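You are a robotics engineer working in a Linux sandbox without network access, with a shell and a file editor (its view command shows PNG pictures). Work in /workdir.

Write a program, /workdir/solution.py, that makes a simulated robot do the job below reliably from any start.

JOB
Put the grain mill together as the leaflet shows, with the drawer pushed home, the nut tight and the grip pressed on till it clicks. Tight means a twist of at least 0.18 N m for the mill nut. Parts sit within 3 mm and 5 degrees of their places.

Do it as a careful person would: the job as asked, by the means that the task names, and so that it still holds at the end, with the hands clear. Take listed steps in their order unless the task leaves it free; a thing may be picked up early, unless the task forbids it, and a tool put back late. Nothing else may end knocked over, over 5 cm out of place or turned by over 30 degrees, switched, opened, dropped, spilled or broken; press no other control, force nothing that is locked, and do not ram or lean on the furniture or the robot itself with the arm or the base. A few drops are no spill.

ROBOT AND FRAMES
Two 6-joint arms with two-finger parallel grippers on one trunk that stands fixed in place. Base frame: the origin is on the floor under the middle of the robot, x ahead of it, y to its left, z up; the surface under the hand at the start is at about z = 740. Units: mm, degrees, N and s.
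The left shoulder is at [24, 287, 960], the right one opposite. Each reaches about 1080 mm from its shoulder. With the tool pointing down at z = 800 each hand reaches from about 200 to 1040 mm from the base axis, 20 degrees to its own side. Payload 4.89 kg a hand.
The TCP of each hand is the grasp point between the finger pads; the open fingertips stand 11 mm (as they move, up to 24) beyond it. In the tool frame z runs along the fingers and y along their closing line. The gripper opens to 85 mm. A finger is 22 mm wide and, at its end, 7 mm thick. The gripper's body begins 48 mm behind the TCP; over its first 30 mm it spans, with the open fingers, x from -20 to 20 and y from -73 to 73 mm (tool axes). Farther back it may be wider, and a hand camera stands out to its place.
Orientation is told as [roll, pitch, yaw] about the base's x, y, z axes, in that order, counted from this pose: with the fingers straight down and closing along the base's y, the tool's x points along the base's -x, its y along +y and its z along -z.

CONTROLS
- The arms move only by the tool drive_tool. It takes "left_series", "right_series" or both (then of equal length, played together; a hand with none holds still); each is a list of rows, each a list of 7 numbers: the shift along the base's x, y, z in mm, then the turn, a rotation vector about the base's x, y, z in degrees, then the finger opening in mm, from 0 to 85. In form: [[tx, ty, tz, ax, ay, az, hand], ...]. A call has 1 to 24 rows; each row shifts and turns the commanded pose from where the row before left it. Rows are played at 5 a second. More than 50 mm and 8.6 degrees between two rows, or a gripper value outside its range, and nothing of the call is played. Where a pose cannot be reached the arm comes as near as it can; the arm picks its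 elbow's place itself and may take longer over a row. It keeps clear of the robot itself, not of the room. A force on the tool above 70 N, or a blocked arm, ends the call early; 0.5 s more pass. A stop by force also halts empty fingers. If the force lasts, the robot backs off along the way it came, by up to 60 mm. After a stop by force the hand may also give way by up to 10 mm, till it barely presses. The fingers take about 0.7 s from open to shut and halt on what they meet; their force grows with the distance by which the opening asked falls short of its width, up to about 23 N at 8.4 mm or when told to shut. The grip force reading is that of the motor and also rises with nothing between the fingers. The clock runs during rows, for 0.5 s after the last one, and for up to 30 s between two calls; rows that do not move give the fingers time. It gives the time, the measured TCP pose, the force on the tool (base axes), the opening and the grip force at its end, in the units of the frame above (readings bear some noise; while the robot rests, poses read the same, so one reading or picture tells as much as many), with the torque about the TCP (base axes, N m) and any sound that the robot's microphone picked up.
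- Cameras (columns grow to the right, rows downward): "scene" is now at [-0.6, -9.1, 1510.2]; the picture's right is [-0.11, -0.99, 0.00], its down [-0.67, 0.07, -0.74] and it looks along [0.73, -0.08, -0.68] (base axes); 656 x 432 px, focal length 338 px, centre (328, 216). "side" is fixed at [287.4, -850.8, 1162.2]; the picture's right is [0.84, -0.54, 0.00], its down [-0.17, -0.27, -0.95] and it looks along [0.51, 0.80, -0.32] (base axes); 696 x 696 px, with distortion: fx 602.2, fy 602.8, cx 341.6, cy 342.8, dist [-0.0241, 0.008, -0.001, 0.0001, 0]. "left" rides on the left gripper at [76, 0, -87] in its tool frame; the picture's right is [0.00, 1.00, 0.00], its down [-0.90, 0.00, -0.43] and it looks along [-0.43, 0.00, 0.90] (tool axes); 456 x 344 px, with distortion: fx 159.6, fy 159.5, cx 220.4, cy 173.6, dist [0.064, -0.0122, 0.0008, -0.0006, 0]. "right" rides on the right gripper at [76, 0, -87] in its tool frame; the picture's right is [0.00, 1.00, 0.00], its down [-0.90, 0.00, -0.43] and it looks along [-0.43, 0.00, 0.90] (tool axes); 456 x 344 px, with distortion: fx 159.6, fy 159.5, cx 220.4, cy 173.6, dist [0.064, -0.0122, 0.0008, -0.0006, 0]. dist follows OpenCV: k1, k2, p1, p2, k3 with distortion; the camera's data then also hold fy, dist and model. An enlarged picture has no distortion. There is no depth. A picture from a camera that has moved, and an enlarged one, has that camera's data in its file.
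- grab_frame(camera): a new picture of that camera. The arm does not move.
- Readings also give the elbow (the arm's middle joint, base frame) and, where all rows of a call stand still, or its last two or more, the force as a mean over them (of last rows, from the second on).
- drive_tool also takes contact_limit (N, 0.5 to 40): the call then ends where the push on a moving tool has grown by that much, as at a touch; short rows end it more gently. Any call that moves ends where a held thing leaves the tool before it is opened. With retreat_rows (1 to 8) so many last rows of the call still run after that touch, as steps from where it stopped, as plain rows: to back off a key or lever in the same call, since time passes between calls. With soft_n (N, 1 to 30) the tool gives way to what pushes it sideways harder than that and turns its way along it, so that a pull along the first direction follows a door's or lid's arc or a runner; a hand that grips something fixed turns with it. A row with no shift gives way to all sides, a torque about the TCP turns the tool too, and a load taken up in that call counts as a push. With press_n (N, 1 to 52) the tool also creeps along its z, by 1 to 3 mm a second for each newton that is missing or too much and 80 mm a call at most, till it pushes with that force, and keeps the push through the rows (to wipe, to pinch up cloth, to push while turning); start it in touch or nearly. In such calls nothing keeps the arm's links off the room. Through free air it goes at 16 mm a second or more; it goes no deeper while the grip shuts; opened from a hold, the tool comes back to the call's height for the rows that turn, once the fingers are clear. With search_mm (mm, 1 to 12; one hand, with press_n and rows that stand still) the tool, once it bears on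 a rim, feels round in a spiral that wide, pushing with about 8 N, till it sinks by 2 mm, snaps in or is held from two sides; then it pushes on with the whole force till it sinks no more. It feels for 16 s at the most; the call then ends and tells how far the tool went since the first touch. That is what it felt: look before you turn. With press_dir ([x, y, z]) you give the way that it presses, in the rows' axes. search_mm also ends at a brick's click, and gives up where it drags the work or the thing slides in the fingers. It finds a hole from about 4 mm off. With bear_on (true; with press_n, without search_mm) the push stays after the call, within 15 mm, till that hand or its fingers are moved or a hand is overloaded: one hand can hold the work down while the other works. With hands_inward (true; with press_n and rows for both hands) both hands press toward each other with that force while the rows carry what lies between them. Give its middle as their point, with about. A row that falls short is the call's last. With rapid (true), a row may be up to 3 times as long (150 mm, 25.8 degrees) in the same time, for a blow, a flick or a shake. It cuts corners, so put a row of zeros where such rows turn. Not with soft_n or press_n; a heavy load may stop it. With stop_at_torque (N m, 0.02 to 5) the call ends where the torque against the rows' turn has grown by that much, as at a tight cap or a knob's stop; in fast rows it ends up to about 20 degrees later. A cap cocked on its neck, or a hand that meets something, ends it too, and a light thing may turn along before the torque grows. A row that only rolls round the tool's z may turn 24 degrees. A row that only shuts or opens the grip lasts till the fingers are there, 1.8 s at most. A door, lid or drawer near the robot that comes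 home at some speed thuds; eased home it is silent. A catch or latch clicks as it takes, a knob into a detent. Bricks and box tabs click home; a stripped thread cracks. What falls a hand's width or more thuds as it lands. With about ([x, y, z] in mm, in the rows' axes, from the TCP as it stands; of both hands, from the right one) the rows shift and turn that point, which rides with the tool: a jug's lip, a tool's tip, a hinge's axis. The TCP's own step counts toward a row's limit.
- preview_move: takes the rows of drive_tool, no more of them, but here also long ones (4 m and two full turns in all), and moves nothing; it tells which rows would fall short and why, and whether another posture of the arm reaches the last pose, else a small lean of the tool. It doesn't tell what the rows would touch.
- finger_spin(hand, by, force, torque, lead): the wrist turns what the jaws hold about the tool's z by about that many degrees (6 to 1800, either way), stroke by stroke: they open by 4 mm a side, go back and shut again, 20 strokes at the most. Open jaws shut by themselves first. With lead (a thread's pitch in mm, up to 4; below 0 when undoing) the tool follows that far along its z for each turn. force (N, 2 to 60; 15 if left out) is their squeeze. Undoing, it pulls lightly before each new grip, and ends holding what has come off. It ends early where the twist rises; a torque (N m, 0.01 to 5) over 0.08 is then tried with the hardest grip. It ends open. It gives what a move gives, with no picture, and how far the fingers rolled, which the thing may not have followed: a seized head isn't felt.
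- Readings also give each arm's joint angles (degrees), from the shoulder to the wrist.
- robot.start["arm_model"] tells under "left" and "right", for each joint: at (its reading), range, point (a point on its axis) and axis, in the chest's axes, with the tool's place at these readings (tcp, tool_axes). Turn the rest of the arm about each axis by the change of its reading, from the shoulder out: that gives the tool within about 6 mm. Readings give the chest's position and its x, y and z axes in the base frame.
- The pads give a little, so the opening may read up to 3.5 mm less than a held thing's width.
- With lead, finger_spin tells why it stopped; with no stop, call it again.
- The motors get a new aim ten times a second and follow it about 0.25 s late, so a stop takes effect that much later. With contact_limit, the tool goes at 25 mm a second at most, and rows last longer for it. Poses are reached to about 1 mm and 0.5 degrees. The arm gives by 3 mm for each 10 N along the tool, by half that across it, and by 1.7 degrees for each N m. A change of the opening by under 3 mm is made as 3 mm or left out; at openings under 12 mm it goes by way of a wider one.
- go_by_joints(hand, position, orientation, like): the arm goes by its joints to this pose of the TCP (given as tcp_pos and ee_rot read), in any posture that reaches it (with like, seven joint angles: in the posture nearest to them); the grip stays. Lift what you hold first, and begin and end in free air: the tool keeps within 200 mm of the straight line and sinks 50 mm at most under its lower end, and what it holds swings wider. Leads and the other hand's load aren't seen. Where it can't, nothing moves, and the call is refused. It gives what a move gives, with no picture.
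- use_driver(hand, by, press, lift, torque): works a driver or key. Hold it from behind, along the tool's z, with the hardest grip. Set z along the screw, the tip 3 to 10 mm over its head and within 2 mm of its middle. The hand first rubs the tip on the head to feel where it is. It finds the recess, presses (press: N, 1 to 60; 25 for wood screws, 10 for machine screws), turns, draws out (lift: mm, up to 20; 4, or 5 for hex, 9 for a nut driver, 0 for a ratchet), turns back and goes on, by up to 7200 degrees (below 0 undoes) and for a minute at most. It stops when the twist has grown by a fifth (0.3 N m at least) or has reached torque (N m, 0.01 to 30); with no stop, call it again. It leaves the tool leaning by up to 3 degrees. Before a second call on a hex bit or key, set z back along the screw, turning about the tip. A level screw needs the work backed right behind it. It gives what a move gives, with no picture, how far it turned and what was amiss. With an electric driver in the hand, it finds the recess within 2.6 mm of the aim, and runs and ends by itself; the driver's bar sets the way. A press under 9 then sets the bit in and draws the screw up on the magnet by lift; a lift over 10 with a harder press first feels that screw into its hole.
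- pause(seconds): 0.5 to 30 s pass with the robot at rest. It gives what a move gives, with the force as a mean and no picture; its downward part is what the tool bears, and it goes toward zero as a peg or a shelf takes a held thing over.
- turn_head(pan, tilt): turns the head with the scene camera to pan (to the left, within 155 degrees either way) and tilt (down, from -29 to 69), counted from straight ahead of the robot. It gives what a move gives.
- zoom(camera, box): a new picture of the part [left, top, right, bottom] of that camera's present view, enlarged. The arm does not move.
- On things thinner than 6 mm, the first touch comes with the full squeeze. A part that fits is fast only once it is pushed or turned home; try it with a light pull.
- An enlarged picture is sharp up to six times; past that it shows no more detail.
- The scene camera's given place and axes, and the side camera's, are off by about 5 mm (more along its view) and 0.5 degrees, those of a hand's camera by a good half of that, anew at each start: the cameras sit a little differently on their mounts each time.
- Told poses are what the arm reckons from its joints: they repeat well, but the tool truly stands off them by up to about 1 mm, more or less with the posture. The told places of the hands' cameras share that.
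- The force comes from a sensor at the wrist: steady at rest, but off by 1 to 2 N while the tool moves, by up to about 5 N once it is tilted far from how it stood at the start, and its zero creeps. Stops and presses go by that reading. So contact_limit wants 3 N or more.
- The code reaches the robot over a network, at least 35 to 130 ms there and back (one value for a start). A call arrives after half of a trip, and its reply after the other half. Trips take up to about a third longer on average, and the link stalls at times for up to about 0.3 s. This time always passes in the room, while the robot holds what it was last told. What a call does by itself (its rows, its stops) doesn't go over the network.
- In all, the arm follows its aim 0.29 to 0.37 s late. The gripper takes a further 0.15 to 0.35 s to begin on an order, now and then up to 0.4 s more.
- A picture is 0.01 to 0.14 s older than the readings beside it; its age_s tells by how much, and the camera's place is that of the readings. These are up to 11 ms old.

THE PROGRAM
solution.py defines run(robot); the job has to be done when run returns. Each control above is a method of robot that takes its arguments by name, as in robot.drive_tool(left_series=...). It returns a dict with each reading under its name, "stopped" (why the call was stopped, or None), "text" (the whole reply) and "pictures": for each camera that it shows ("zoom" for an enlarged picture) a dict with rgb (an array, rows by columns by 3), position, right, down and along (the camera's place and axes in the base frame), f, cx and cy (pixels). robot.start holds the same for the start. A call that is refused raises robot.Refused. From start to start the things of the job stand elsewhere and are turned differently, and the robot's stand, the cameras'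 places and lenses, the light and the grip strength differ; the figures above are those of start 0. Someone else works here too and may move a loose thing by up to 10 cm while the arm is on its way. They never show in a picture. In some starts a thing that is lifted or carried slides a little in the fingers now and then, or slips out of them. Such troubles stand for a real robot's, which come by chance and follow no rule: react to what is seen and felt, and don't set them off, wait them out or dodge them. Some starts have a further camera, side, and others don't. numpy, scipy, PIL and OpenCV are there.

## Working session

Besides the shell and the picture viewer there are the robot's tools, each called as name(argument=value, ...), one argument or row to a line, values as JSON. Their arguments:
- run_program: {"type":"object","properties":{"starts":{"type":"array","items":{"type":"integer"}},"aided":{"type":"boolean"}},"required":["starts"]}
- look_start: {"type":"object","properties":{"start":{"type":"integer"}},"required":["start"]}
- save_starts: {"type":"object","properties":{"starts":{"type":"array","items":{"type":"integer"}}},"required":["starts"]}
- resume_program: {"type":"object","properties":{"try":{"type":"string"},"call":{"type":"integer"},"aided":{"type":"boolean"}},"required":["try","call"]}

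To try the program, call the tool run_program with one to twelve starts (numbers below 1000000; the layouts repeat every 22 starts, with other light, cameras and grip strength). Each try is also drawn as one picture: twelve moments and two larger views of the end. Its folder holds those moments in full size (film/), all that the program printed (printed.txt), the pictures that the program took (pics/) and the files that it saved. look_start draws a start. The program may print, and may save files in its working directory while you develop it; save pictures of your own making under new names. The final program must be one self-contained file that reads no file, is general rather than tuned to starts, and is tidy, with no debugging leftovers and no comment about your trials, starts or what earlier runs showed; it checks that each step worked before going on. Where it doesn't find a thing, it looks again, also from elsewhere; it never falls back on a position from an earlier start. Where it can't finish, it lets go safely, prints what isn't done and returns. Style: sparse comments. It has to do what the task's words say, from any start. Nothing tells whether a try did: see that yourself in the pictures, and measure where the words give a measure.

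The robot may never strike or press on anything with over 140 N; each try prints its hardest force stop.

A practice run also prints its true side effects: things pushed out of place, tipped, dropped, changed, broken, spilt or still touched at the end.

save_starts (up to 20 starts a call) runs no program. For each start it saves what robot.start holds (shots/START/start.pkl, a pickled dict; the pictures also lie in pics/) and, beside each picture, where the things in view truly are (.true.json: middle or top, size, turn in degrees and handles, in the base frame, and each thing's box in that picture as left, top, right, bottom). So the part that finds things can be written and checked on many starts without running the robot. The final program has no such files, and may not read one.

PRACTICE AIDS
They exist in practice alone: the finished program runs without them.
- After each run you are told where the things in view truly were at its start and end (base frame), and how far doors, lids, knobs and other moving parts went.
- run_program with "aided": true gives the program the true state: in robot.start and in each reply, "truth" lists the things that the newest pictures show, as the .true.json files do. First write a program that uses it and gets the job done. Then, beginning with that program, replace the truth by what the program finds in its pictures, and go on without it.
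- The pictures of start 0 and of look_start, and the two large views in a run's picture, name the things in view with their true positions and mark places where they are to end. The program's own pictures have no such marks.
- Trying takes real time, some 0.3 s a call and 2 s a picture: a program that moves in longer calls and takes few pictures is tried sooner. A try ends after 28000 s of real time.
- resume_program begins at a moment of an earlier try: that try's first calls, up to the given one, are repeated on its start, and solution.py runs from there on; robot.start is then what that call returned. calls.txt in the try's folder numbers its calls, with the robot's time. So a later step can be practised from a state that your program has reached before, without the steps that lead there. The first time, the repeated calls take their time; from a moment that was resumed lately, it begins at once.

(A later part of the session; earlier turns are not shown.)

```bash
cd /workdir; cat src/d_arm.py src/e_hand.py src/ee_grasp.py
```

```text
# ---------------------------------------------------------------- the robot's body

DOWN = turn('y', 180)
CAMERA = shift(76, 0, -87) @ turn('y', -25.5) @ turn('z', 90)
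JOINT_LOW = np.array([-100, -60, 14, -50, 14, -173.0])
JOINT_HIGH = np.array([100, 100, 155, 260, 166, 173.0])


def fingertip(opening):
    return 11 + 0.93 * (np.sqrt(57 ** 2 - (opening / 2 - 5) ** 2) - 42.9)


def gripper_shape(opening):
    tip, gap = fingertip(opening), opening / 2
    knuckle = np.array([np.interp(opening, [0, 40, 85], v) for v in ([53, 59, 64], [-60, -73, -84])])
    s = Shape()

    def link(a, b, half, width):
        across = half * unit([a[1] - b[1], b[0] - a[0]])
        reach = half * unit(np.subtract(b, a))
        s.prism([a - reach - across, b + reach - across, b + reach + across, a - reach + across], -width, width, 'dark')

    side_on = np.array([[0, 0, 1, 0], [1, 0, 0, 0], [0, 1, 0, 0], [0, 0, 0, 1.0]])
    for half_turn in (0, 180):
        s.at(turn('z', half_turn))
        s.prism([(-11, gap), (11, gap), (11, gap + 7), (-11, gap + 7)], tip - 38, tip - 2, 'dark')
        s.box(-9, 9, gap, gap + 7, tip - 2, tip, 'dark').box(-7.5, 7.5, gap + 7, gap + 13, tip - 38, tip - 6, 'dark')
        s.at(turn('z', half_turn) @ side_on)
        link((gap + 8, tip - 41), (gap + 24, tip - 46), 7, 14)
        link((gap + 24, tip - 46), knuckle, 7, 14)
        link((gap + 8, tip - 41), (13, -75), 6, 19.5)
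    s.at(side_on).prism([(-41, -100), (41, -100), (41, -78), (15, -47), (-15, -47), (-41, -78)], -18, 18, 'dark')
    s.at(np.eye(4)).lathe([(0, -200), (39, -200), (39, -97), (0, -97)], 'dark', 16)
    s.box(-55, -32, -20, 20, -119, -80, 'dark')
    return s.at(CAMERA).box(-14, 14, -14, 14, -26, -0.5, 'dark').box(-6, 6, 14, 60, -26, -10, 'dark').done(6)


class Gripper:
    """The hand's outline at an opening, as a shape and as points on it."""
    made = {}

    def __init__(self, opening):
        self.shape = gripper_shape(opening)
        points = np.vstack([self.shape.dots, self.shape.skin])
        cell = np.where(points[:, 2:] > -25, 5.0, 11.0)
        keys = np.c_[np.floor(points / cell), cell]
        self.points = points[np.unique(keys, axis=0, return_index=True)[1]]
        self.is_finger = self.points[:, 2] > fingertip(opening) - 34

    @classmethod
    def at(cls, opening):
        opening = int(np.clip(round(opening), 0, 85))
        if opening not in cls.made:
            cls.made[opening] = cls(opening)
        return cls.made[opening]


class Arm:
    """Kinematics of one arm, elbow up. Poses and joint sets may come in stacks."""

    def __init__(self, start, side):
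        model = start['arm_model'][side]
        points, across = np.array(model['point']), np.array(model['axis'][1])
        flat = points - np.outer(points @ across, across)
        self.sign = -1.0 if side == 'left' else 1.0
        self.shoulder = points[0] + start['chest position']
        self.upper, self.fore = np.linalg.norm(flat[3] - flat[1]), np.linalg.norm(flat[4] - flat[3])
        self.wrist = abs((points[6] - points[4]) @ np.array(model['axis'][5]))
        self.offset = (points[6] - points[0]) @ across
        self.tool = abs((np.array(model['tcp']) - points[5]) @ np.array(model['axis'][6]))

    @staticmethod
    def plane(bearing):
        c, s, zero = np.cos(bearing), np.sin(bearing), np.zeros_like(bearing)
        return np.stack([c, s, zero], -1), np.stack([-s, c, zero], -1)

    def joints(self, T):
        """Joint angles for the poses; NaN where out of reach."""
        x, z = T[..., :3, 0], T[..., :3, 2]
        w = T[..., :3, 3] - self.tool * z - self.shoulder
        with np.errstate(invalid='ignore'):
            bearing = np.arctan2(w[..., 1], w[..., 0]) - np.arcsin(self.offset / np.hypot(w[..., 0], w[..., 1]))
            u, v = self.plane(bearing)
            a = unit(np.cross(z, v))
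            r, h = ((w - self.wrist * a) * u).sum(-1), (w - self.wrist * a)[..., 2]
            elbow = np.arccos((r ** 2 + h ** 2 - self.upper ** 2 - self.fore ** 2) / (2 * self.upper * self.fore))
        lift = np.arctan2(r, h) - np.arctan2(self.fore * np.sin(elbow), self.upper + self.fore * np.cos(elbow))
        pitch = lift + elbow + np.arctan2(a[..., 2], (a * u).sum(-1))
        swing = np.arccos(np.clip(self.sign * (z * v).sum(-1), -1, 1))
        roll = np.arctan2(-(np.cross(a, x) * z).sum(-1), -(a * x).sum(-1))
        return np.degrees(np.stack([self.sign * bearing, lift, elbow, pitch, swing, self.sign * roll], -1))

    def links(self, q):
        bearing, lift, elbow, pitch, swing, roll = np.moveaxis(np.radians(q), -1, 0)[..., None]
        u, v = self.plane(self.sign * bearing[..., 0])
        knee = self.shoulder + self.upper * (np.sin(lift) * u + np.cos(lift) * UP)
        end = knee + self.fore * (np.sin(lift + elbow) * u + np.cos(lift + elbow) * UP)
        a = np.cos(pitch - lift - elbow) * u + np.sin(pitch - lift - elbow) * UP
        z = np.sin(swing) * np.cross(v, a) + self.sign * np.cos(swing) * v
        x = -np.cos(roll) * a - np.sin(self.sign * roll) * np.cross(z, a)
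        return knee, end, v, a, x, z

    def pose(self, q):
        _, end, v, a, x, z = self.links(q)
        T = np.zeros(np.shape(q)[:-1] + (4, 4))
        T[..., :3, :] = np.stack([x, np.cross(z, x), z, end + self.offset * v + self.wrist * a + self.tool * z], -1)
        T[..., 3, 3] = 1
        return T

    def balls(self, q):
        """Centres of balls of radius BALL that cover the forearm and the wrist."""
        knee, end, v, a, _, z = self.links(q)
        first = end + self.offset * v
        second = first + self.wrist * a
        rods = ((knee, end, 8), (end - 25 * self.sign * v, first, 5), (first - 25 * a, second, 4),
                (second - 25 * z, second + 40 * z, 3))
        return np.stack([p + (e - p) * t for p, e, n in rods for t in np.linspace(0, 1, n)], -2)

    @staticmethod
    def slack(q):
        return np.nan_to_num(np.minimum(q - JOINT_LOW, JOINT_HIGH - q).min(-1), nan=-1.0)


BALL = 52.0


class Relief:
    """Height map of the table's things, widened by a few margins, for clearance tests."""
    CELL, ORIGIN, SIZE = 1.5, np.array([150.0, -900.0]), (800, 1200)
    MARGINS = (2.0, 5.0, 10.0, 20.0)

    def __init__(self, things):
        height = np.full(self.SIZE, TABLE, np.float32)
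        tris = np.vstack([np.empty((0, 3, 3))] + [apply(T, s.tris[s.normals @ T[2, :3] > 1e-3]) for s, T in things])
        cells = np.round((tris[..., 1::-1] - self.ORIGIN[::-1]) / self.CELL * 16).astype(np.int32)
        tops = tris[..., 2].max(1)
        for i in np.argsort(tops):
            cv2.fillConvexPoly(height, cells[i], float(tops[i]), cv2.LINE_8, 4)
        self.height = height

    @cached_property
    def wide(self):
        return [self.widened(self.height, m / self.CELL) for m in self.MARGINS]

    @cached_property
    def domes(self):
        coarse = cv2.dilate(self.height, np.ones((5, 5), np.uint8))[::4, ::4]
        return np.max([self.widened(coarse, r / (4 * self.CELL)) + np.sqrt(BALL ** 2 - max(r - 12, 0) ** 2)
                       for r in (24, 36, 48, 60)], 0)

    @staticmethod
    def widened(height, cells):
        size = 2 * max(1, round(cells)) + 1
        return cv2.dilate(height, cv2.getStructuringElement(cv2.MORPH_ELLIPSE, (size, size)))

    def cells(self, points, step=1):
        ij = np.nan_to_num((points[..., :2] - self.ORIGIN) / (self.CELL * step) + 0.5).astype(int)
        return np.clip(ij[..., 0], 0, self.SIZE[0] // step - 1), np.clip(ij[..., 1], 0, self.SIZE[1] // step - 1)

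    def under(self, points):
        return self.height[self.cells(points)]

    def room(self, points, lift=1.0):
        """The widest margin that each stack of points keeps; `lift` scales the margin asked for below them."""
        ij, room = self.cells(points), np.zeros(points.shape[:-2])
        if not points.shape[-2]:
            return room + self.MARGINS[-1]
        for margin, height in zip(self.MARGINS, self.wide):
            room = np.where((points[..., 2] - height[ij]).min(-1) >= max(lift * margin, 0.7), margin, room)
        return room

    def ball_room(self, centres):
        return (centres[..., 2] - self.domes[self.cells(centres, 4)]).min(-1)


def placed(T, points):
    return points @ np.swapaxes(T[..., :3, :3], -1, -2) + T[..., None, :3, 3]
# ---------------------------------------------------------------- moving and looking

class Setback(Exception):
    """A step did not go as meant; it may be tried again."""


class Hand:
    def __init__(self, cell, side):
        self.cell, self.side = cell, side
        self.arm = Arm(cell.robot.start, side)
        self.opening = min(85.0, float(self.read('grip_width')))
        self.outward = -self.arm.sign
        self.home = shift(420, 540 * self.outward, 1090) @ DOWN
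        self.holds, self.hold, self.held_width = None, None, 0.0

    def read(self, name):
        return np.array(self.cell.reading[f'{self.side}_{name}'], float)

    @property
    def pose(self):
        T = shift(*self.read('tcp_pos'))
        T[:3, :3] = Rotation.from_euler('xyz', self.read('ee_rot'), degrees=True).as_matrix()
        return T @ DOWN

    @property
    def width(self):
        return float(self.read('grip_width'))

    @property
    def other(self):
        return next(hand for hand in self.cell.hands if hand is not self)

    def rows(self, steps, **options):
        """Plays steps of six numbers; returns why they were cut short, or None."""
        series = [[*map(float, step), float(self.opening)] for step in steps]
        for i in range(0, len(series), 24):
            stopped = self.cell.call('drive_tool', **{f'{self.side}_series': series[i:i + 24]}, **options)['stopped']
            if stopped:
                return stopped
        return None

    def follow(self, poses, pace=45.0, **options):
        """Goes through the poses in straight pieces of at most `pace` mm a row."""
        steps, here = [], self.pose
        for T in poses:
            step = np.r_[T[:3, 3] - here[:3, 3], twist_between(here, T)]
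            count = int(max(np.linalg.norm(step[:3]) / pace, np.linalg.norm(step[3:]) / min(8.3, pace / 3.5))) + 1
            steps, here = steps + [step / count] * count, T
        return self.rows(steps, **options)

    def slide(self, offset, pace=10.0, **options):
        count = int(np.linalg.norm(offset) / pace) + 1
        return self.rows([np.r_[offset, 0, 0, 0] / count] * count, **options)

    def settle(self, goal):
        """Reaches a nearby pose closely; the joints ignore very small steps, so it comes in by a larger one."""
        aside = self.arm.pose(self.arm.joints(goal) + [0.25, -0.35, -0.2, 0.25, 0.25, 0.25])
        for _ in range(3):
            stopped = self.follow([aside, aside, goal], 25)
            if stopped:
                raise Setback(stopped)
            if distance(self.pose, goal) < 0.3:
                return

    def feel(self, offset, limit, pace=1.0):
        """Slides until something resists; returns whether it did."""
        stopped = self.slide(offset, pace, contact_limit=limit)
        log('feel', np.round(offset, 1), stopped, self.pose[:3, 3].round(1), self.read('force'), self.width)  # DEV
        self.check_hold()
        return bool(stopped)

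    def check_hold(self):
        if self.holds and self.width < 0.5 * self.held_width:
            name, self.holds = self.holds, None
            raise Setback(f'the {name} slipped out of the fingers')

    def set_fingers(self, opening):
        self.opening = float(np.clip(opening, 0, 85))
        self.rows([np.zeros(6)])

    def reaches(self, poses, relief, slack=0.0):
        """Which poses the arm can take with its links clear of the table's things, the trunk and the other arm."""
        q = self.arm.joints(poses)
        balls = np.nan_to_num(self.arm.balls(q))
        parked = self.other.arm.balls(self.other.arm.joints(self.other.home))
        apart = np.linalg.norm(balls[..., 7::2, None, :] - parked[7::2], axis=-1).min((-1, -2)) > 2 * BALL + 40
        trunk = (np.hypot(balls[..., 7:, 0], balls[..., 7:, 1]) > 300).all(-1)
        return (self.arm.slack(q) > slack) & (relief.ball_room(balls) > 8) & apart & trunk

    def strain(self, poses, relief, openings):
        """How awkward each pose is, with the fingers at these openings; infinite where it can't be taken."""
        cost = np.where(self.reaches(poses, relief, 1), np.maximum(14 - self.arm.slack(self.arm.joints(poses)), 0) / 7, np.inf)
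        able = np.flatnonzero(np.isfinite(cost))
        room = np.full(len(able), 20.0)
        for gripper in map(Gripper.at, openings):
            room = np.minimum(room, relief.room(placed(poses[able], gripper.points[gripper.is_finger]), 0))
            room = np.minimum(room, relief.room(placed(poses[able], gripper.points[~gripper.is_finger]), 0.5))
        cost[able] += np.interp(room, [0, 2, 5, 10, 20], [1e9, 3, 1.2, 0.4, 0])
        return np.where(cost < 1e8, cost, np.inf)

    def sweep(self, start, end, pace):
        """Poses along the straight way in joint space, one row apart."""
        start, end = self.arm.joints(start), self.arm.joints(end)
        T = self.arm.pose(np.linspace(start, end, 25))
        moved = np.linalg.norm(np.diff(T[:, :3, 3], axis=0), axis=1)
        turned = np.array([np.linalg.norm(twist_between(a, b)) for a, b in zip(T, T[1:])])
        effort = np.r_[0, np.cumsum(np.maximum(moved / pace, turned / min(8.3, pace / 3.5)) + 1e-6)] * 1.04
        share = np.interp(np.linspace(0, effort[-1], int(effort[-1]) + 2), effort, np.linspace(0, 1, 25))
        return self.arm.pose(start + share[1:, None] * (end - start))

    def body(self):
        """Points on the hand and on what it holds, in the tool's frame."""
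        points = Gripper.at(self.width).points
        return np.vstack([points, apply(self.hold, SHAPES[self.holds].cloud)]) if self.holds else points

    def route(self, goal, relief, pace):
        """A clear way to the goal: out of the clutter, across, and in again."""
        points = self.body()

        def clear(poses, margin):
            return self.reaches(poses, relief, -3).all() and relief.room(placed(poses, points)).min() >= margin

        def exits(T):
            inward = unit((self.arm.shoulder - T[:3, 3]) * [1, 1, 0])
            least = min(relief.room(apply(T, points)), 5)
            for rise, slant in [(0, 0), *itertools.product((25, 50, 90, 140, 200, 270), (0, 0.4, 1.0))]:
                way = np.array([shift(*(UP + slant * inward) * h) @ T for h in np.linspace(0, rise, rise // 20 + 1)])
                if clear(way[-1:], 10) and (rise == 0 or clear(way[1:], least)):
                    yield rise * (1 + slant), way[-1]

        pairs = sorted(itertools.product(exits(self.pose), exits(goal)), key=lambda pair: pair[0][0] + pair[1][0])
        for margin, via in itertools.product((20, 10), ([], [self.home])):
            for (_, first), (_, last) in pairs[:60]:
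                stops = [first, *via, last]
                way = np.concatenate([self.sweep(a, b, pace) for a, b in zip(stops, stops[1:])])
                if clear(way, 10) and (len(way) < 4 or clear(way[1:-2], margin)):
                    return [first, first, *way, last, goal]
        raise Setback('no clear way for the arm')

    def travel(self, goal):
        if distance(self.other.pose, self.other.home) > 20 and goal is not self.home:
            self.other.travel(self.other.home)
        pace = 30.0 if self.holds else 45.0
        stopped = self.follow(self.route(goal, self.cell.relief(), pace), pace)
        self.check_hold()
        if stopped or distance(self.pose, goal) > 8:
            raise Setback(f'the arm did not get through: {stopped}')

    def view(self, box):
        reply = self.cell.robot.zoom(camera=self.side, box=[float(b) for b in box])
        return View(reply['pictures']['zoom'], self.side, self.cell.mounts, self.blockers(self.pose))

    def blockers(self, pose):
        load = [(SHAPES[self.holds], pose @ self.hold)] if self.holds else []
        return [(Gripper.at(self.width).shape, pose)] + load

    def sight(self, pose, points, things):
        """The share of the points that the camera would see from a pose."""
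        eye = pose @ CAMERA
        q = apply(inverse(eye), points)
        inside = (np.abs(q[:, :2]) < q[:, 2:] * [1.1, 0.85]).all(1)
        return float(np.mean(inside & ~hidden(eye, q, things + self.blockers(pose), 8)))

    def view_of(self, points, border=12.0):
        """A list with an enlarged picture of the points; empty if they are out of sight."""
        lens = self.cell.robot.start['pictures'][self.side]
        size = np.array(lens['rgb'].shape[1::-1], float)
        q = apply(inverse(self.pose @ CAMERA @ self.cell.mounts[self.side]), points)
        q = q[q[:, 2] > 15]
        if not len(q):
            return []
        xy = q[:, :2] / q[:, 2:]
        r2 = np.minimum((xy ** 2).sum(1, keepdims=True), 3.0)
        k1, k2 = lens.get('dist', (0, 0))[:2]
        uv = [lens['cx'], lens['cy']] + lens['f'] * xy * (1 + k1 * r2 + k2 * r2 ** 2)
        low, high = np.clip(uv.min(0), 0, size), np.clip(uv.max(0), 0, size)
        if (high - low).min() <= 0:
            return []
        half = size * np.clip((((high - low) / 2 + border * lens['f'] / np.median(q[:, 2])) / size).max(), 1 / 12, 0.5)
        middle = np.clip((low + high) / 2, half, size - half)
        return [self.view([*np.maximum(middle - half, 0), *np.minimum(middle + half, size)])]

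    def tiles(self):
        height, width = self.cell.robot.start['pictures'][self.side]['rgb'].shape[:2]
        return [self.view([x * width, y * height, (x + 0.35) * width, (y + 0.35) * height])
                for y in (0.02, 0.32) for x in (0.16, 0.46)]
# ---------------------------------------------------------------- grasps

Grasp = namedtuple('Grasp', 'frame settled width opening cost')


def pinches(sites, width, gap, leans, depths, sides=(0,), cost=0.0, best_lean=0):
    """Grasps that close along each site's y: leaning about that line, tipped across it, and with the fingertips
    some depth beyond the site. A tipped grasp settles into the square one when the fingers close."""
    for site, lean, side, depth in itertools.product(sites, leans, sides, depths):
        tool = turn('y', lean) @ DOWN @ shift(z=depth - fingertip(width))
        yield Grasp(site @ turn('x', side) @ tool, site @ tool, width, min(85, width + gap),
                    cost + abs(abs(lean) - best_lean) / 15 + abs(side) / 3 + (max(depths) - depth) / 6)


def around(site, step=20):
    return [turn('z', a) @ site for a in range(0, 360, step)]


def both_ways(site):
    return [site, site @ turn('z', 180)]


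GRASPS = {
    'housing': [*pinches(around(shift(z=112), 10), 7.8, 34, (-42, 42), (12,), best_lean=42)],
    'drawer': [*pinches(both_ways(shift(0, -3.8, 46)), 7.6, 18, (0, -12, 12, -24, 24, -36, 36), (7.3,), (0, -6, 6, -12, 12))],
    'bed stone': [*pinches(around(shift(z=16), 15), 58, 20, (-40, 43), (8,), best_lean=43)],
    'runner': [*pinches(around(shift(z=58)), 23.6, 24, (0, -12, 12, -24, 24, -36, 36), (18,))],
    'hopper': [*pinches([T for site in both_ways(shift(0, 51, 87)) for T in around(site)], 4.5, 20, (0, -10, 10, -20, 20), (7,))],
    'crank': [*pinches([T for a in (0, -12, 12) for T in both_ways(shift(z=4) @ turn('z', a))], 33.2, 18,
                       (0, -10, 10, -20, 20, -30, 30), (1, 3, 6, 9), (0, -5, 5, -10, 10, -15, 15))],
    'washer': [*pinches(around(shift(z=1.9)), 25.6, 16, (0, -10, 10, -20, 20), (-1, 0.9, 3, 5))],
    'nut': [*pinches(around(shift(z=10.6)), 28.8, 18, (0, -12, 12, -24, 24), (3, 5))],
    'grip': [*pinches(both_ways(shift(z=29)), 30, 18, [a for b in range(30, 100, 8) for a in (b, -b)], (6, 9), best_lean=50)]}
```

```bash
cd /workdir; cat src/f_cell.py src/g_work.py src/h_job.py
```

```text
# ---------------------------------------------------------------- what stands where

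PARTS = ('drawer', 'bed stone', 'runner', 'hopper', 'crank', 'washer', 'nut', 'grip')
UNKNOWN = Shape().box(0, 900, -800, 800, 0, SHAFT_TOP + 5, 'dark').box(180, 900, -800, 800, 0, 270, 'dark').done(200)
SURE = 0.3
MOUNT_SPREAD = (3, 3, 4, 0.3, 0.3, 0.3)


def shape_of(name):
    return SHAPES[name.split(':')[0]]


class Cell:
    """The robot, and where each thing is believed to be."""

    def __init__(self, robot):
        self.robot, self.reading = robot, robot.start
        self.mounts = {'left': np.eye(4), 'right': np.eye(4)}
        self.hands = [Hand(self, side) for side in self.mounts]
        self.poses, self.fitted, self.unexplored = {}, [], shift(500, 0, TABLE)

    def call(self, name, **arguments):
        self.reading = getattr(self.robot, name)(**arguments)
        return self.reading

    def things(self, *but):
        return [(shape_of(name), T) for name, T in self.poses.items() if name not in but]

    def relief(self, *but):
        return Relief(self.things(*but) + ([] if self.unexplored is None else [(UNKNOWN, self.unexplored)]))

    def stances(self, hand, round_):
        """Places to look over the table from; each round has others."""
        x, y, spin = [(0, 0, 0), (50, -130, -20), (-60, 150, 20)][round_ % 3]
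        side = hand.outward
        return [shift(590 + x, (240 + y) * side, 1080) @ turn('z', spin * side) @ DOWN,
                shift(830 + min(x, 0), (260 + y) * side, 1070) @ turn('z', spin * side) @ turn('y', -12) @ DOWN]

    def scan(self, round_):
        shots = []
        for hand in self.hands:
            for stance in self.stances(hand, round_):
                hand.travel(stance)
                shots.append(hand.tiles())
        return shots

    def calibrate(self, hand):
        """Corrects the hand camera's mount from looks at the housing with the wrist turned many ways."""
        shape, relief = SHAPES['housing'], self.relief()
        target, sight = apply(self.poses['housing'], (0, 0, 70)), turn('y', -18)[:3, 2]
        stances = []
        for spin, lean, side in itertools.product(range(0, 360, 20), range(-40, 41, 20), (-25, 0, 25)):
            T = turn('z', spin) @ turn('x', side) @ turn('y', lean) @ DOWN
            ray, eye = T[:3, :3] @ sight, apply(T, CAMERA[:3, 3])
            if ray[2] < -0.68:
                stances.append(shift(*target + ray * (1015 + eye[2] - target[2]) / ray[2] - eye) @ T)
        stances = np.array(stances)
        stances = stances[hand.reaches(stances, relief, 8) & (relief.room(placed(stances, Gripper.at(85).points)) >= 20)]
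        turns = np.einsum('aij,bij->ab', stances[:, :3, :3], stances[:, :3, :3])
        chosen = [int(turns.sum(1).argmin())]
        while len(chosen) < 5:
            chosen.append(int(turns[:, chosen].max(1).argmin()))
        views = []
        for T in sorted(stances[chosen], key=lambda T: hand.arm.joints(T)[5]):
            hand.travel(T)
            views += hand.view_of(apply(self.poses['housing'], shape.cloud))
        results = []
        for half_turn in (0, 180):
            self.mounts[hand.side] = np.eye(4)
            pose, share = fit(shape, self.poses['housing'] @ turn('z', half_turn), views, (5, 5, 0.1, 0.02, 0.02, 2),
                              (5, 4, 3, 2, 1.2, 0.8, 0.5, 0.5), mount_spread=MOUNT_SPREAD)
            results.append((share, pose, self.mounts[hand.side]))
        share, self.poses['housing'], self.mounts[hand.side] = max(results, key=lambda r: r[0])
        log('calibrate', hand.side, round(share, 2), self.mounts[hand.side][:3, 3].round(1), err('housing', self.poses['housing']))  # DEV

    def find(self, name, overviews):
        """Looks for a thing in the overviews and notes its pose; returns how well it agreed."""
        others = self.things(name)
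        boards = [T for key, T in self.poses.items() if key.startswith('board') and key != name]

        def allowed(places):
            if name.startswith('board'):
                return np.all([np.linalg.norm(places - T[:3, 3], axis=1) > 200 for T in boards]
                              + [places[:, 2] < TABLE + 1], 0)
            if name == 'leaflet':
                return (places[:, 2] < TABLE + 1) & (places[:, 0] > self.poses['housing'][0, 3])
            return True

        if name == 'rests':
            score, pose = max((fit(SHAPES[name], T @ turn('z', a), overviews, [0.01] * 6, (1.5,), others)[::-1]
                               for T in boards for a in (0, 180)), key=lambda r: r[0], default=(0.0, None))
        else:
            score, pose = search(name.split(':')[0], overviews, others, allowed)
        if score > SURE:
            self.poses[name] = pose
        return score

    def explore(self):
        shots = self.scan(0)
        self.find('housing', [Overview(views) for views in shots])
        self.unexplored = shift(self.poses['housing'][0, 3] - 120, 0, TABLE)
        for hand in self.hands[::-1]:
            self.calibrate(hand)
        overviews = [Overview(views) for views in shots]
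        for name in ('board:1', 'board:2', 'leaflet', 'hopper', 'drawer', 'runner', 'bed stone', 'rests', 'crank', 'nut', 'grip', 'washer'):
            score = self.find(name, overviews)
            log('find', name, round(score, 2), err(name, self.poses.get(name)))  # DEV
        self.unexplored = None
# ---------------------------------------------------------------- taking and placing

ROUND = ('bed stone', 'hopper', 'washer', 'nut', 'grip')
SEATS = {'drawer': shift(0, -49.3, 13.5), 'bed stone': shift(z=83), 'runner': shift(z=103), 'hopper': shift(z=80.6),
         'crank': shift(z=178.5), 'washer': shift(z=186.3), 'nut': shift(z=190.1), 'grip': shift(CRANK_THROW, 0, 186.3)}
PERIOD = {'drawer': 360, 'bed stone': 180, 'runner': 60, 'hopper': 20, 'crank': 360, 'washer': 20, 'nut': 20, 'grip': 20}
DRAWER_AJAR = 24.0
SEEN = 0.45

Way = namedtuple('Way', 'ends back')


class Worker(Cell):
    """Plans, takes and carries."""

    def move_mill(self, pose):
        change = pose @ inverse(self.poses['housing'])
        for name in ['housing', *self.fitted]:
            self.poses[name] = change @ self.poses[name]

    def way_in(self, name):
        """The poses in which a part may be let go on the mill, and the offset from which it comes in."""
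        mill = self.poses['housing']
        if name == 'drawer':
            return Way(np.array([mill @ SEATS[name] @ shift(y=-DRAWER_AJAR)]), mill[:3, 1] * (DRAWER_AJAR - 105))
        ends = np.array([mill @ SEATS[name] @ turn('z', a) for a in range(0, 360, PERIOD[name])])
        return Way(ends, UP * (SHAFT_TOP + 25 - SEATS[name][2, 3]))

    def place_costs(self, hand, hold, width, way, relief):
        ends = way.ends @ inverse(hold)
        cost = hand.strain(ends, relief, [width, width + 8])
        able = np.isfinite(cost)
        cost[able] += hand.strain(shift(*way.back) @ ends[able], relief, [width])
        return cost

    def pick_costs(self, hand, grasps, pose, relief):
        at = pose @ np.array([g.frame for g in grasps])
        cost = np.array([g.cost for g in grasps]) + np.where(at[:, 2, 2] < -0.6, 0, np.inf)
        for poses, shut in ((at, True), (at @ shift(z=-20), False), (at @ shift(z=-45), False), (shift(z=25) @ at, False)):
            able = np.flatnonzero(np.isfinite(cost))
            openings = [grasps[0].opening] + [grasps[0].width] * shut
            cost[able] += hand.strain(poses[able], relief, openings) * (1 if shut else 0.2)
        return cost

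    def plan(self, name, way, pose=None, grasps=None):
        """The cheapest cost, hand and grasp that take the part from its pose to the end of the way."""
        pose, relief = self.poses[name] if pose is None else pose, self.relief(name)
        grasps, best = grasps or GRASPS[name], (np.inf, None, None)
        for hand in self.hands:
            picks = self.pick_costs(hand, grasps, pose, relief) + 0.3 * (distance(hand.pose, hand.home) < 20)
            for k in np.argsort(picks)[:60]:
                if picks[k] >= best[0]:
                    break
                cost = picks[k] + self.place_costs(hand, inverse(grasps[k].settled), grasps[k].width, way, relief).min()
                if cost < best[0]:
                    best = cost, hand, grasps[k]
        log('plan', name, round(best[0], 1), best[1] and best[1].side, best[2] and (pose @ best[2].frame)[:3, 2].round(2))  # DEV
        return best

    def stances_near(self, hand, pose, points, things, offsets):
        """Of the offsets from a pose, those that are clear, with how well each shows the points."""
        relief, result = self.relief(), []
        poses = np.array([shift(*offset) @ pose for offset in offsets])
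        body = placed(poses, hand.body())
        for T in poses[hand.reaches(poses, relief, 1) & (relief.room(body) >= 10)]:
            result.append((hand.sight(T, points, things), T))
        return result

    def refit(self, name, views, doubt):
        """Fits a loose part to close views, from several starts if its pose is in doubt."""
        shape, pose, others = SHAPES[name], self.poses[name], self.things(name)
        spread = (4, 4, 3, 4, 4, 0.01 if name in ROUND else 5)
        starts = [pose] + [pose @ turn('z', a) for a in (20, 40) if name == 'runner']
        if doubt:
            sight = unit(pose[:3, 3] - views[-1].pose[:3, 3])
            starts += [shift(*sight * d) @ pose for d in (-9, 9)] + [shift(*d) @ pose for d in ring(5, 4)]
        fits = [fit(shape, T, views, spread, (3, 2, 1.2, 0.7, 0.5), others, pose[:3, :3]) for T in starts]
        return max(fits, key=lambda r: r[1])

    def study(self, hand, name, at):
        """Looks at a part from aside and then from before the grasp pose; returns whether it is still there."""
        shape, pose = SHAPES[name], self.poses[name]
        points, before = apply(pose, shape.cloud), at @ shift(z=-45)
        top = points[np.argsort(-points[:, 2])[:len(points) // 2]][::max(1, len(points) // 60)]
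        offsets = [offset + UP * rise for offset in ring(75, 8) for rise in (25, 70)] + [-at[:3, 2] * 60]
        stances = self.stances_near(hand, before, top, self.things(name), offsets)
        views = []
        for T in [max(stances, key=lambda r: r[0] - distance(r[1], hand.pose) / 2000)[1]] * bool(stances) + [before]:
            hand.travel(T)
            views += hand.view_of(points)
        found, share = self.refit(name, views, False)
        if share < 0.65:
            found, share = self.refit(name, views, True)
        last = fit(shape, found, views[-1:], [0.01] * 6, (0.8,), self.things(name))[1]
        log('study', name, round(share, 2), round(last, 2), 'moved', (found[:3, 3] - pose[:3, 3]).round(1), 'tilt', round(angle_between(found[:3, 2], UP), 1), err(name, found))  # DEV
        snap('study_' + name, views, [(shape, found)])  # DEV
        if min(share, last) < SEEN:
            return False
        self.poses[name] = self.levelled(name, found)
        return True

    def levelled(self, name, pose):
        """A pose that is upright within the fit's error is made exactly so; a lying round part gets a level y."""
        tilt = angle_between(pose[:3, 2], UP)
        if tilt < 2:
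            return nudged(pose, np.r_[0, 0, 0, np.degrees(np.cross(pose[:3, 2], UP))], apply(pose, SHAPES[name].middle))
        if name in ROUND and 40 < tilt < 140:
            return shift(*pose[:3, 3]) @ turn('z', heading(pose[:3, 2])) @ turn('y', tilt)
        return pose

    def close_on(self, hand, name, grasp):
        at = self.poses[name] @ grasp.frame
        hand.settle(at @ shift(z=-32))
        if hand.feel(at[:3, 2] * 26, 5, 4) or hand.feel(at[:3, 3] - hand.pose[:3, 3], 4, 1.5):
            if distance(hand.pose, at) > 2.5:
                hand.slide(at[:3, 2] * -45)
                raise Setback(f'the fingers met something on the way to the {name}')
            hand.slide(UP * 1.2)
        hand.set_fingers(0)
        log('closed', name, hand.width, hand.read('grip_force'), hand.read('force'), (hand.pose[:3, 3] - at[:3, 3]).round(1))  # DEV
        if not -4.5 < hand.width - grasp.width < 3:
            hand.set_fingers(grasp.opening)
            hand.slide(at[:3, 2] * -45)
            raise Setback(f'the fingers did not close on the {name}')
        return inverse(hand.pose) @ at

    def take(self, hand, name, grasp):
        """Takes a part up, if a close look finds it where the grasp still suits."""
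        hand.set_fingers(grasp.opening)
        if not self.study(hand, name, self.poses[name] @ grasp.frame):
            raise Setback(f'the {name} is not where it was')
        if np.isinf(self.pick_costs(hand, [grasp], self.poses[name], self.relief(name))[0]):
            return False
        miss = self.close_on(hand, name, grasp)
        hand.holds, hand.held_width = name, hand.width
        hand.hold = shift(miss[0, 3], 0, miss[2, 3]) @ inverse(grasp.settled)
        del self.poses[name]
        hand.slide(UP * 25, 5)
        log('lifted', hand.width, hand.read('force'), hand.read('moment'))  # DEV
        hand.check_hold()
        return True

    def check_load(self, hand):
        """Measures how the part sits in the fingers."""
        shape, expected = SHAPES[hand.holds], hand.pose @ hand.hold
        views = hand.view_of(apply(expected, shape.cloud), 8)
        pose, share = fit(shape, expected, views, (1.5, 0.7, 1.5, 2, 4, 2), (2, 1.2, 0.7, 0.4), self.things(), hand.pose[:3, :3])
        if hand.holds in ROUND:
            pose = pose @ turn('z', -twist_between(np.eye(4), inverse(expected) @ pose)[2])
        change = inverse(hand.pose) @ pose
        log('load', hand.holds, round(share, 2), (apply(change, shape.middle) - apply(hand.hold, shape.middle)).round(2), twist_between(hand.hold, change).round(1))  # DEV
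        snap('load_' + hand.holds, views, [(shape, pose)])  # DEV
        hand.hold = change

    def measure_mill(self, hand, pose, focus):
        """Looks at the mill from two places near a pose, with the tool turned as it will be there."""
        shape, mill = SHAPES['housing'], self.poses['housing']
        offsets = [o + UP * 12 for radius in (40, 75) for o in ring(radius, 8)]
        stances = self.stances_near(hand, pose, focus, self.things(), offsets)
        if not stances:
            raise Setback('there is no room to look at the mill')
        pair = max(itertools.product(stances, stances),
                   key=lambda p: p[0][0] + p[1][0] + min(distance(p[0][1], p[1][1]), 90) / 150 - distance(p[0][1], hand.pose) / 3000
                   - distance(p[1][1], pose) / 500)
        wide, close = [], []
        for _, T in pair:
            hand.travel(T)
            wide += hand.view_of(apply(mill, shape.cloud))
            close += hand.view_of(focus)
        for spin in (0, -12, 12, -24, 24):
            found, share = fit(shape, mill @ turn('z', spin), wide, (5, 5, 0.5, 0.03, 0.03, 3), (4, 3, 2, 1.2, 0.7), self.things('housing'))
            if share > 0.6:
                break
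        log('mill', round(share, 2), [round(p[0], 2) for p in pair], (found[:3, 3] - mill[:3, 3]).round(1), round(twist_between(mill, found)[2], 1), err('housing', found))  # DEV
        snap('mill', wide + close, [(shape, found)])  # DEV
        if share < SEEN:
            raise Setback('the housing is not where it was')
        self.move_mill(found)
        return close

    def let_go(self, hand, gap=14):
        name, hand.holds = hand.holds, None
        self.poses[name] = hand.pose @ hand.hold
        hand.set_fingers(hand.held_width + gap)
        hand.slide(hand.pose[:3, 2] * -40)


def ring(radius, count):
    return np.array([(x, y, 0) for x, y in arc(0, 0, radius, 0, 360 - 360 / count, count)])
# ---------------------------------------------------------------- the job

class Assembler(Worker):
    def draw_near(self):
        """Slides the housing by its shaft to where both hands can work on it from above."""
        mill, relief = self.poses['housing'], self.relief('housing')
        boards = [T[0, 3] for name, T in self.poses.items() if name.startswith('board')]
        wanted = np.clip(min(boards, default=mill[0, 3]) - 200, 620, 690) - mill[0, 3]
        if wanted > -40:
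            return
        rim = apply(mill, [(x, y, 4) for x, y in rounded_square(84.7, 18)])
        rim = np.concatenate([np.linspace(a, b, 12) for a, b in zip(rim, np.roll(rim, 1, 0))])
        moves = [np.array([wanted * share, side, 0]) for share in (1, 0.8, 0.6, 0.4) for side in range(-60, 61, 10)]
        rooms = [relief.room(np.vstack(rim + np.linspace(0.15, 1, 12)[:, None, None] * move), 0) for move in moves]
        move, room = max(zip(moves, rooms), key=lambda r: (r[1] >= 5, -r[0][0], r[1], -abs(mill[1, 3] + r[0][1]) - 2 * abs(r[0][1])))
        log('move', move, room)  # DEV
        grasps = [g._replace(cost=g.cost + 12 * (1 - abs(unit(move) @ (mill @ g.frame)[:3, 1]))) for g in GRASPS['housing']]
        _, hand, grasp = self.plan('housing', Way(np.array([shift(*move) @ mill]), -move / 2), grasps=grasps)
        hand.set_fingers(grasp.opening)
        hand.travel(mill @ grasp.frame @ shift(z=-70))
        self.close_on(hand, 'housing', grasp)
        start = hand.pose
        hand.feel(move, 32, 5)
        self.move_mill(shift(*hand.pose[:3, 3] - start[:3, 3]) @ mill)
        hand.set_fingers(grasp.opening)
        hand.slide(hand.pose[:3, 2] * -70, 20)
        self.measure_mill(hand, shift(z=60) @ hand.pose, apply(self.poses['housing'], [(0, 0, z) for z in range(100, 200, 10)]))

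    def bring(self, name):
        """Gets a part into a hand, in a grasp from which it can be fitted."""
        for _ in range(4):
            _, hand, grasp = self.plan(name, self.way_in(name))
            if hand is None:
                raise Setback('staging needed')
            if self.take(hand, name, grasp):
                return hand
        raise Setback(f'no grasp suits the {name}')

    def present(self, hand, focus, tip=None, tip_frame=np.eye(4)):
        """Carries the held part before its place and measures both; returns the pose in which the part is to end."""
        name, way = hand.holds, self.way_in(hand.holds)
        cost = self.place_costs(hand, hand.hold, hand.held_width, way, self.relief())
        roll = hand.arm.joints(way.ends @ inverse(hand.hold))[:, 5] - hand.arm.joints(hand.pose)[5]
        k = np.argmin(cost + np.nan_to_num(np.abs(roll)) / 200)
        if np.isinf(cost[k]):
            raise Setback(f'the {name} cannot be fitted from this grasp')
        hover = shift(*way.back + UP * (30 if name == 'drawer' else 0)) @ way.ends[k] @ inverse(hand.hold)
        close = self.measure_mill(hand, hover, apply(self.poses['housing'], focus))
        if tip:
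            mill = self.poses['housing']
            found, share = fit(tip, mill @ tip_frame, close, (1.5, 1.5, 0.7, 0.01, 0.01, 0.01), (1.2, 0.7, 0.4, 0.25), self.things('housing'))
            log('tip', round(share, 2), (found @ inverse(tip_frame) - mill)[:3, 3].round(2))  # DEV
            snap('tip', close, [(tip, found)])  # DEV
            if share > SEEN:
                self.move_mill(found @ inverse(tip_frame))
        self.check_load(hand)
        return self.way_in(name).ends[k]

    def fit_drawer(self):
        hand = self.bring('drawer')
        end = self.present(hand, [(x, -50, z) for x in (-44, 44) for z in (15, 40, 68)])
        back = self.way_in('drawer').back
        hand.travel(shift(*back + UP * 30) @ end @ inverse(hand.hold))
        hand.settle(shift(*back + UP * 2.2) @ end @ inverse(hand.hold))
        hand.feel(-back, 5, 3)
        hand.slide(UP * -1.5)
        hand.holds = None
        self.poses['drawer'] = hand.pose @ hand.hold
        hand.set_fingers(hand.held_width + 8)
        hand.slide(UP * 50)
        self.push_drawer()

    def push_drawer(self):
        home = self.poses['housing'] @ SEATS['drawer']
        out = (inverse(home) @ self.poses['drawer'])[1, 3] - 12
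        pushes = np.array([home @ shift(0, -38, 21) @ turn('z', a) @ DOWN @ shift(z=-fingertip(0)) for a in (90, -90)])
        relief, back = self.relief('drawer'), home[:3, 1] * out
        costs = [hand.strain(pushes, relief, [0]) + hand.strain(shift(*back) @ pushes, relief, [0]) + distance(hand.pose, home) / 300
                 + np.nan_to_num(np.abs(hand.arm.joints(pushes) - hand.arm.joints(hand.pose))[:, 5]) / 300 for hand in self.hands]
        h, k = np.unravel_index(np.argmin(costs), np.shape(costs))
        hand, push = self.hands[h], pushes[k]
        hand.set_fingers(0)
        hand.travel(shift(*back + UP * 45) @ push)
        hand.follow([shift(*back) @ push], 5, contact_limit=5)
        hand.feel(-back + home[:3, 1] * 6, 7, 1.5)
        log('pushed', (inverse(home) @ (hand.pose - push))[:3, 3].round(1), err('drawer', home), err('housing', self.poses['housing']))  # DEV
        hand.slide(home[:3, 1] * -15)
        hand.slide(UP * 60, 20)
        self.poses['drawer'] = home
        self.fitted.append('drawer')

    def thread(self, hand, end, top=SHAFT_TOP):
        """Passes the held part over the shaft's tip and down to its end pose; returns how far above that it stopped."""
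        goal = end @ inverse(hand.hold)
        drop = self.poses['housing'][2, 3] + top - end[2, 3]
        hand.travel(shift(z=drop + 25) @ goal)
        hand.settle(shift(z=drop + 4) @ goal)
        snap('hover', hand.view_of(apply(end, [(0, 0, drop - 15), (0, 0, drop + 25)]), 25), [(SHAFT_TIP, self.poses['housing']), (SHAPES[hand.holds], hand.pose @ hand.hold)])  # DEV

        def height():
            return hand.pose[2, 3] - goal[2, 3]

        if hand.feel(UP * -min(12, drop + 6), 4, 1.5) and height() > drop - 3:
            log('MISSED', height() - drop)  # DEV
            hand.rows([np.zeros(6)], press_n=4, search_mm=4, press_dir=[0, 0, -1])
            log('searched', self.reading['text'][-300:], (hand.pose - goal)[:3, 3])  # DEV
        if height() > 8:
            hand.feel(UP * (6 - height()), 8, 4)
        if height() < 8:
            hand.feel(UP * -(height() + 3), 4)
        log('threaded', hand.holds, (hand.pose - goal)[:3, 3].round(1))  # DEV
        return height()

    def fit_on_shaft(self, name):
        hand = self.bring(name)
        end = self.present(hand, [(0, 0, SHAFT_TOP - z) for z in range(0, 16, 3)], SHAFT_TIP)
        self.thread(hand, end)
        self.let_go(hand)
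        self.fitted.append(name)
        log('done', err(name, self.poses[name]), err('housing', self.poses['housing']))  # DEV
```

```bash
cd /workdir; cat dev/harness.py dev/env.py dev/sv.py mont.py solution.py; ls runs/010_start0; cat runs/010_start0/log.txt
```

```text
exec(open('/workdir/dev/env.py').read())
TRUTH={}; STATE={'n':0,'cell':None}
np.set_printoptions(suppress=True,precision=2,linewidth=200)
def log(*a):
    c=STATE['cell']; t=c.reading['time_s'] if c else 0
    with open('log.txt','a') as f: print(f'{t:6.1f}',*a,file=f)
def dump_view(v):
    return dict(pic=dict(rgb=v.rgb,f=v.f,cx=v.centre[0]-PIXEL_SHIFT,cy=v.centre[1]-PIXEL_SHIFT,position=v.told[:3,3],right=v.told[:3,0],down=v.told[:3,1],along=v.told[:3,2]),hand=v.camera,pose=v.blockers[0][1],w=[k for k,g in Gripper.made.items() if g.shape is v.blockers[0][0]][0],
      load=[([k for k,s in SHAPES.items() if s is b[0]][0],b[1]) for b in v.blockers[1:]],mount=v.mounts[v.camera])
def snap(tag,views,items):
    STATE['n']+=1; f=f"snap_{STATE['n']:03d}_{tag.replace(' ','_')}"; c=STATE['cell']
    if not views: return
    cv2.imwrite(f+'.jpg',np.hstack([cv2.resize(overlay(v,items),(456,344)) for v in views])[...,::-1],[cv2.IMWRITE_JPEG_QUALITY,92])
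    pickle.dump(dict(views=[dump_view(v) for v in views],poses=dict(c.poses),fit=[T for _,T in items],truth=dict(TRUTH)),open(f+'.pkl','wb'))
def err(name,T):
    n=name.split(':')[0]; tr=[t for k,t in TRUTH.items() if TRUE.get(k)==n]
    if T is None or not tr: return ''
    P=apply(T,SHAPES[n].tris.reshape(-1,3)); m=apply(T,SHAPES[n].middle); t=min(tr,key=lambda t:np.linalg.norm(t['centre']-m))
    return f"ERR{(m-t['centre']).round(1)} yaw{wrap(heading(T[:3,0])-t['yaw']):.1f} t{t['tilt']}"
class Spy:
    def __init__(s,robot): s.r=robot; s.start=robot.start; s.Refused=robot.Refused; s.n=0; s.see(robot.start)
    def see(s,r):
        for t in r.get('truth',[]): TRUTH[t['name']]=t
    def __getattr__(s,name):
        def f(**k):
            s.n+=1; r=getattr(s.r,name)(**k); s.see(r)
            if name not in('zoom','grab_frame'):
                with open('replies.txt','a') as o: print(s.n,name,{a:b for a,b in k.items() if 'series' not in a},r['text'].replace('\n','; ')[:1500],file=o)
            return r
        return f
def save_state(c,tag):
    c.call('pause',seconds=0.5)
    pickle.dump(dict(poses=c.poses,fitted=c.fitted,mounts=c.mounts,unexplored=c.unexplored,truth=TRUTH,n=c.robot.n,start={k:c.robot.start[k] for k in('arm_model','chest position','pictures')},
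      hands=[(h.opening,h.holds,h.hold,h.held_width) for h in c.hands],extra={k:v for k,v in c.__dict__.items() if k not in('robot','reading','hands','mounts','poses','fitted','unexplored')}),open(f'state_{tag}.pkl','wb'))
    print('STATE',tag,c.robot.n,end='; ')
def make(robot,state=None):
    spy=Spy(robot)
    if state:
        S=pickle.load(open(state,'rb')); spy.start={**robot.start,**S['start']}; spy.n=S['n']
    c=Assembler(spy); c.reading=robot.start; STATE['cell']=c
    if state:
        c.poses,c.fitted,c.unexplored=S['poses'],S['fitted'],S['unexplored']; c.mounts.update(S['mounts']); TRUTH.update(S['truth']); c.__dict__.update(S['extra'])
        for h,v in zip(c.hands,S['hands']): h.opening,h.holds,h.hold,h.held_width=v
    return c
import sys,glob,os,pickle,json,time
sys.path[:0]=['/workdir','/workdir/dev']
for _f in sorted(glob.glob('/workdir/src/*.py')): exec(compile(open(_f).read(),_f,'exec'))
from mont import mont
TRUE={'mill housing':'housing','flour drawer':'drawer','bed stone':'bed stone','runner stone':'runner','hopper':'hopper','crank':'crank','thrust washer':'washer','mill nut':'nut','crank grip':'grip','stone board':'board','crank board':'board','mill leaflet':'leaflet'}
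def overlay(v,items,z=1,col=(255,0,0)):
    im=cv2.resize(v.rgb,None,fx=z,fy=z,interpolation=cv2.INTER_CUBIC)
    for s,T in items:
        idx=v.outline(s,T,most=900)
        if len(idx)==0: continue
        uv=v.project(s,T,idx)[1]
        for u in uv: cv2.circle(im,tuple(int(x) for x in np.round(((u+.5)*z-.5)*8)),4,col,-1,cv2.LINE_AA,3)
    return im
exec(open('/workdir/dev/env.py').read())
def load(run,s):
    S=pickle.load(open(f'/workdir/runs/{run}_start{s}/survey.pkl','rb')); m=S.get('mounts',{'left':np.eye(4),'right':np.eye(4)})
    V=[View(l['pic'],l['hand'],m,[(Gripper.at(l['w']).shape,l['pose'])]) for l in S['views']]
    return S,V
def true_pose(t):
    n=TRUE[t['name']]; s=SHAPES[n]
    return shift(*t['centre'])@turn('z',t['yaw'])@shift(*-s.middle)
def load_snap(f):
    S=pickle.load(open(f,'rb')); V=[]
    for l in S['views']:
        V.append(View(l['pic'],l['hand'],{l['hand']:l['mount']},[(Gripper.at(l['w']).shape,l['pose'])]+[(SHAPES[k],T) for k,T in l['load']]))
    return S,V
import sys
from PIL import Image, ImageDraw
def mont(files,out,cols=3,w=456,labels=None):
    ims=[Image.open(f).convert('RGB') if isinstance(f,str) else Image.fromarray(f) for f in files]
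    ims=[im.resize((w,int(im.size[1]*w/im.size[0])),Image.LANCZOS) for im in ims]
    rows=[ims[i:i+cols] for i in range(0,len(ims),cols)]
    H=sum(max(im.size[1] for im in r) for r in rows)
    M=Image.new('RGB',(w*min(cols,len(ims)),H)); y=0;k=0
    d=ImageDraw.Draw(M)
    for r in rows:
        for i,im in enumerate(r):
            M.paste(im,(i*w,y)); f=files[k]
            d.text((i*w+2,y+2),labels[k] if labels else (f.split('/')[-1][:-4] if isinstance(f,str) else str(k)),fill=(255,255,0)); k+=1
        y+=max(im.size[1] for im in r)
    M.save(out)
if __name__=='__main__':
    mont(sys.argv[4:],sys.argv[1],int(sys.argv[2]),int(sys.argv[3]))
exec(open('/workdir/dev/harness.py').read())
def run(robot):
    c=make(robot,'/workdir/runs/009_start0/state_near.pkl'); c.fit_drawer(); save_state(c,'drawer')
    h=c.hands[0]; P=c.poses['bed stone']; rel=c.relief(); V=[]
    h.set_fingers(85)
    for az in (-100,-60,-20,20,60):
      for lean,back in ((-40,50),):
        T=shift(*P[:3,3]+UP*16)@turn('z',az)@turn('y',lean)@DOWN@shift(z=-back)
        if np.isfinite(h.strain(T[None],rel,[85])[0]):
            h.travel(T); V+=h.view_of(apply(P,SHAPES['bed stone'].cloud),4)
    snap('slot',V,[])
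calls.txt
film
film.png
log.txt
pics
printed.txt
replies.txt
snap_001_study_drawer.jpg
snap_001_study_drawer.pkl
snap_002_mill.jpg
snap_002_mill.pkl
snap_003_load_drawer.jpg
snap_003_load_drawer.pkl
snap_004_slot.jpg
snap_004_slot.pkl
solution.py
state_drawer.pkl
 158.4 plan drawer 3.3 right [ 0.  0. -1.]
 171.5 study drawer 0.81 0.85 moved [ 0.1 -0.3 -0. ] tilt 0.0 ERR[-0.9 -0.   0.4] yaw-0.2 t0
 178.2 feel [ -0.  -0. -26.] None [ 763.4 -251.7  816.5] [ 0.  -0.2  0.5] 26.0
 179.9 feel [-0.2  0.2 -5.5] None [ 762.3 -251.3  811.3] [ 0.  -0.3  0.1] 26.0
 181.3 closed drawer 8.1 23.2 [-0.4 -0.3  0.6] [-0.9  0.1  0.4]
 183.4 lifted 8.1 [ 0.2 -0.2 -1.6] [ 0.04 -0.02 -0.01]
 197.7 mill 0.83 [0.5, 0.5] [-1.4 -1.   0.6] -0.3 ERR[-1.4 -0.2  0.7] yaw-0.3 t0
 197.7 load drawer 0.81 [-0.56 -1.32 -0.03] [0.2 0.  0.2]
 210.3 feel [ 78.5 -20.    0.1] None [552.9 -41.1 819.1] [-0.4 -0.2 -1. ] 8.1
 230.3 feel [ 41.1 -10.5   0. ] stopped in row 4 (right hand): the force on the tool changed by as much as was asked; the commanded pose now lies on the row's line, as far along as the tool got [540.9 -40.4 798.1] [-1.2  0.  -0.3] 0.0
 230.3 pushed [ 1.  -0.9 -0.4] ERR[ 0.1 -1.2 -0.1] yaw-0.3 t0 ERR[-1.4 -0.2  0.7] yaw-0.3 t0
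```

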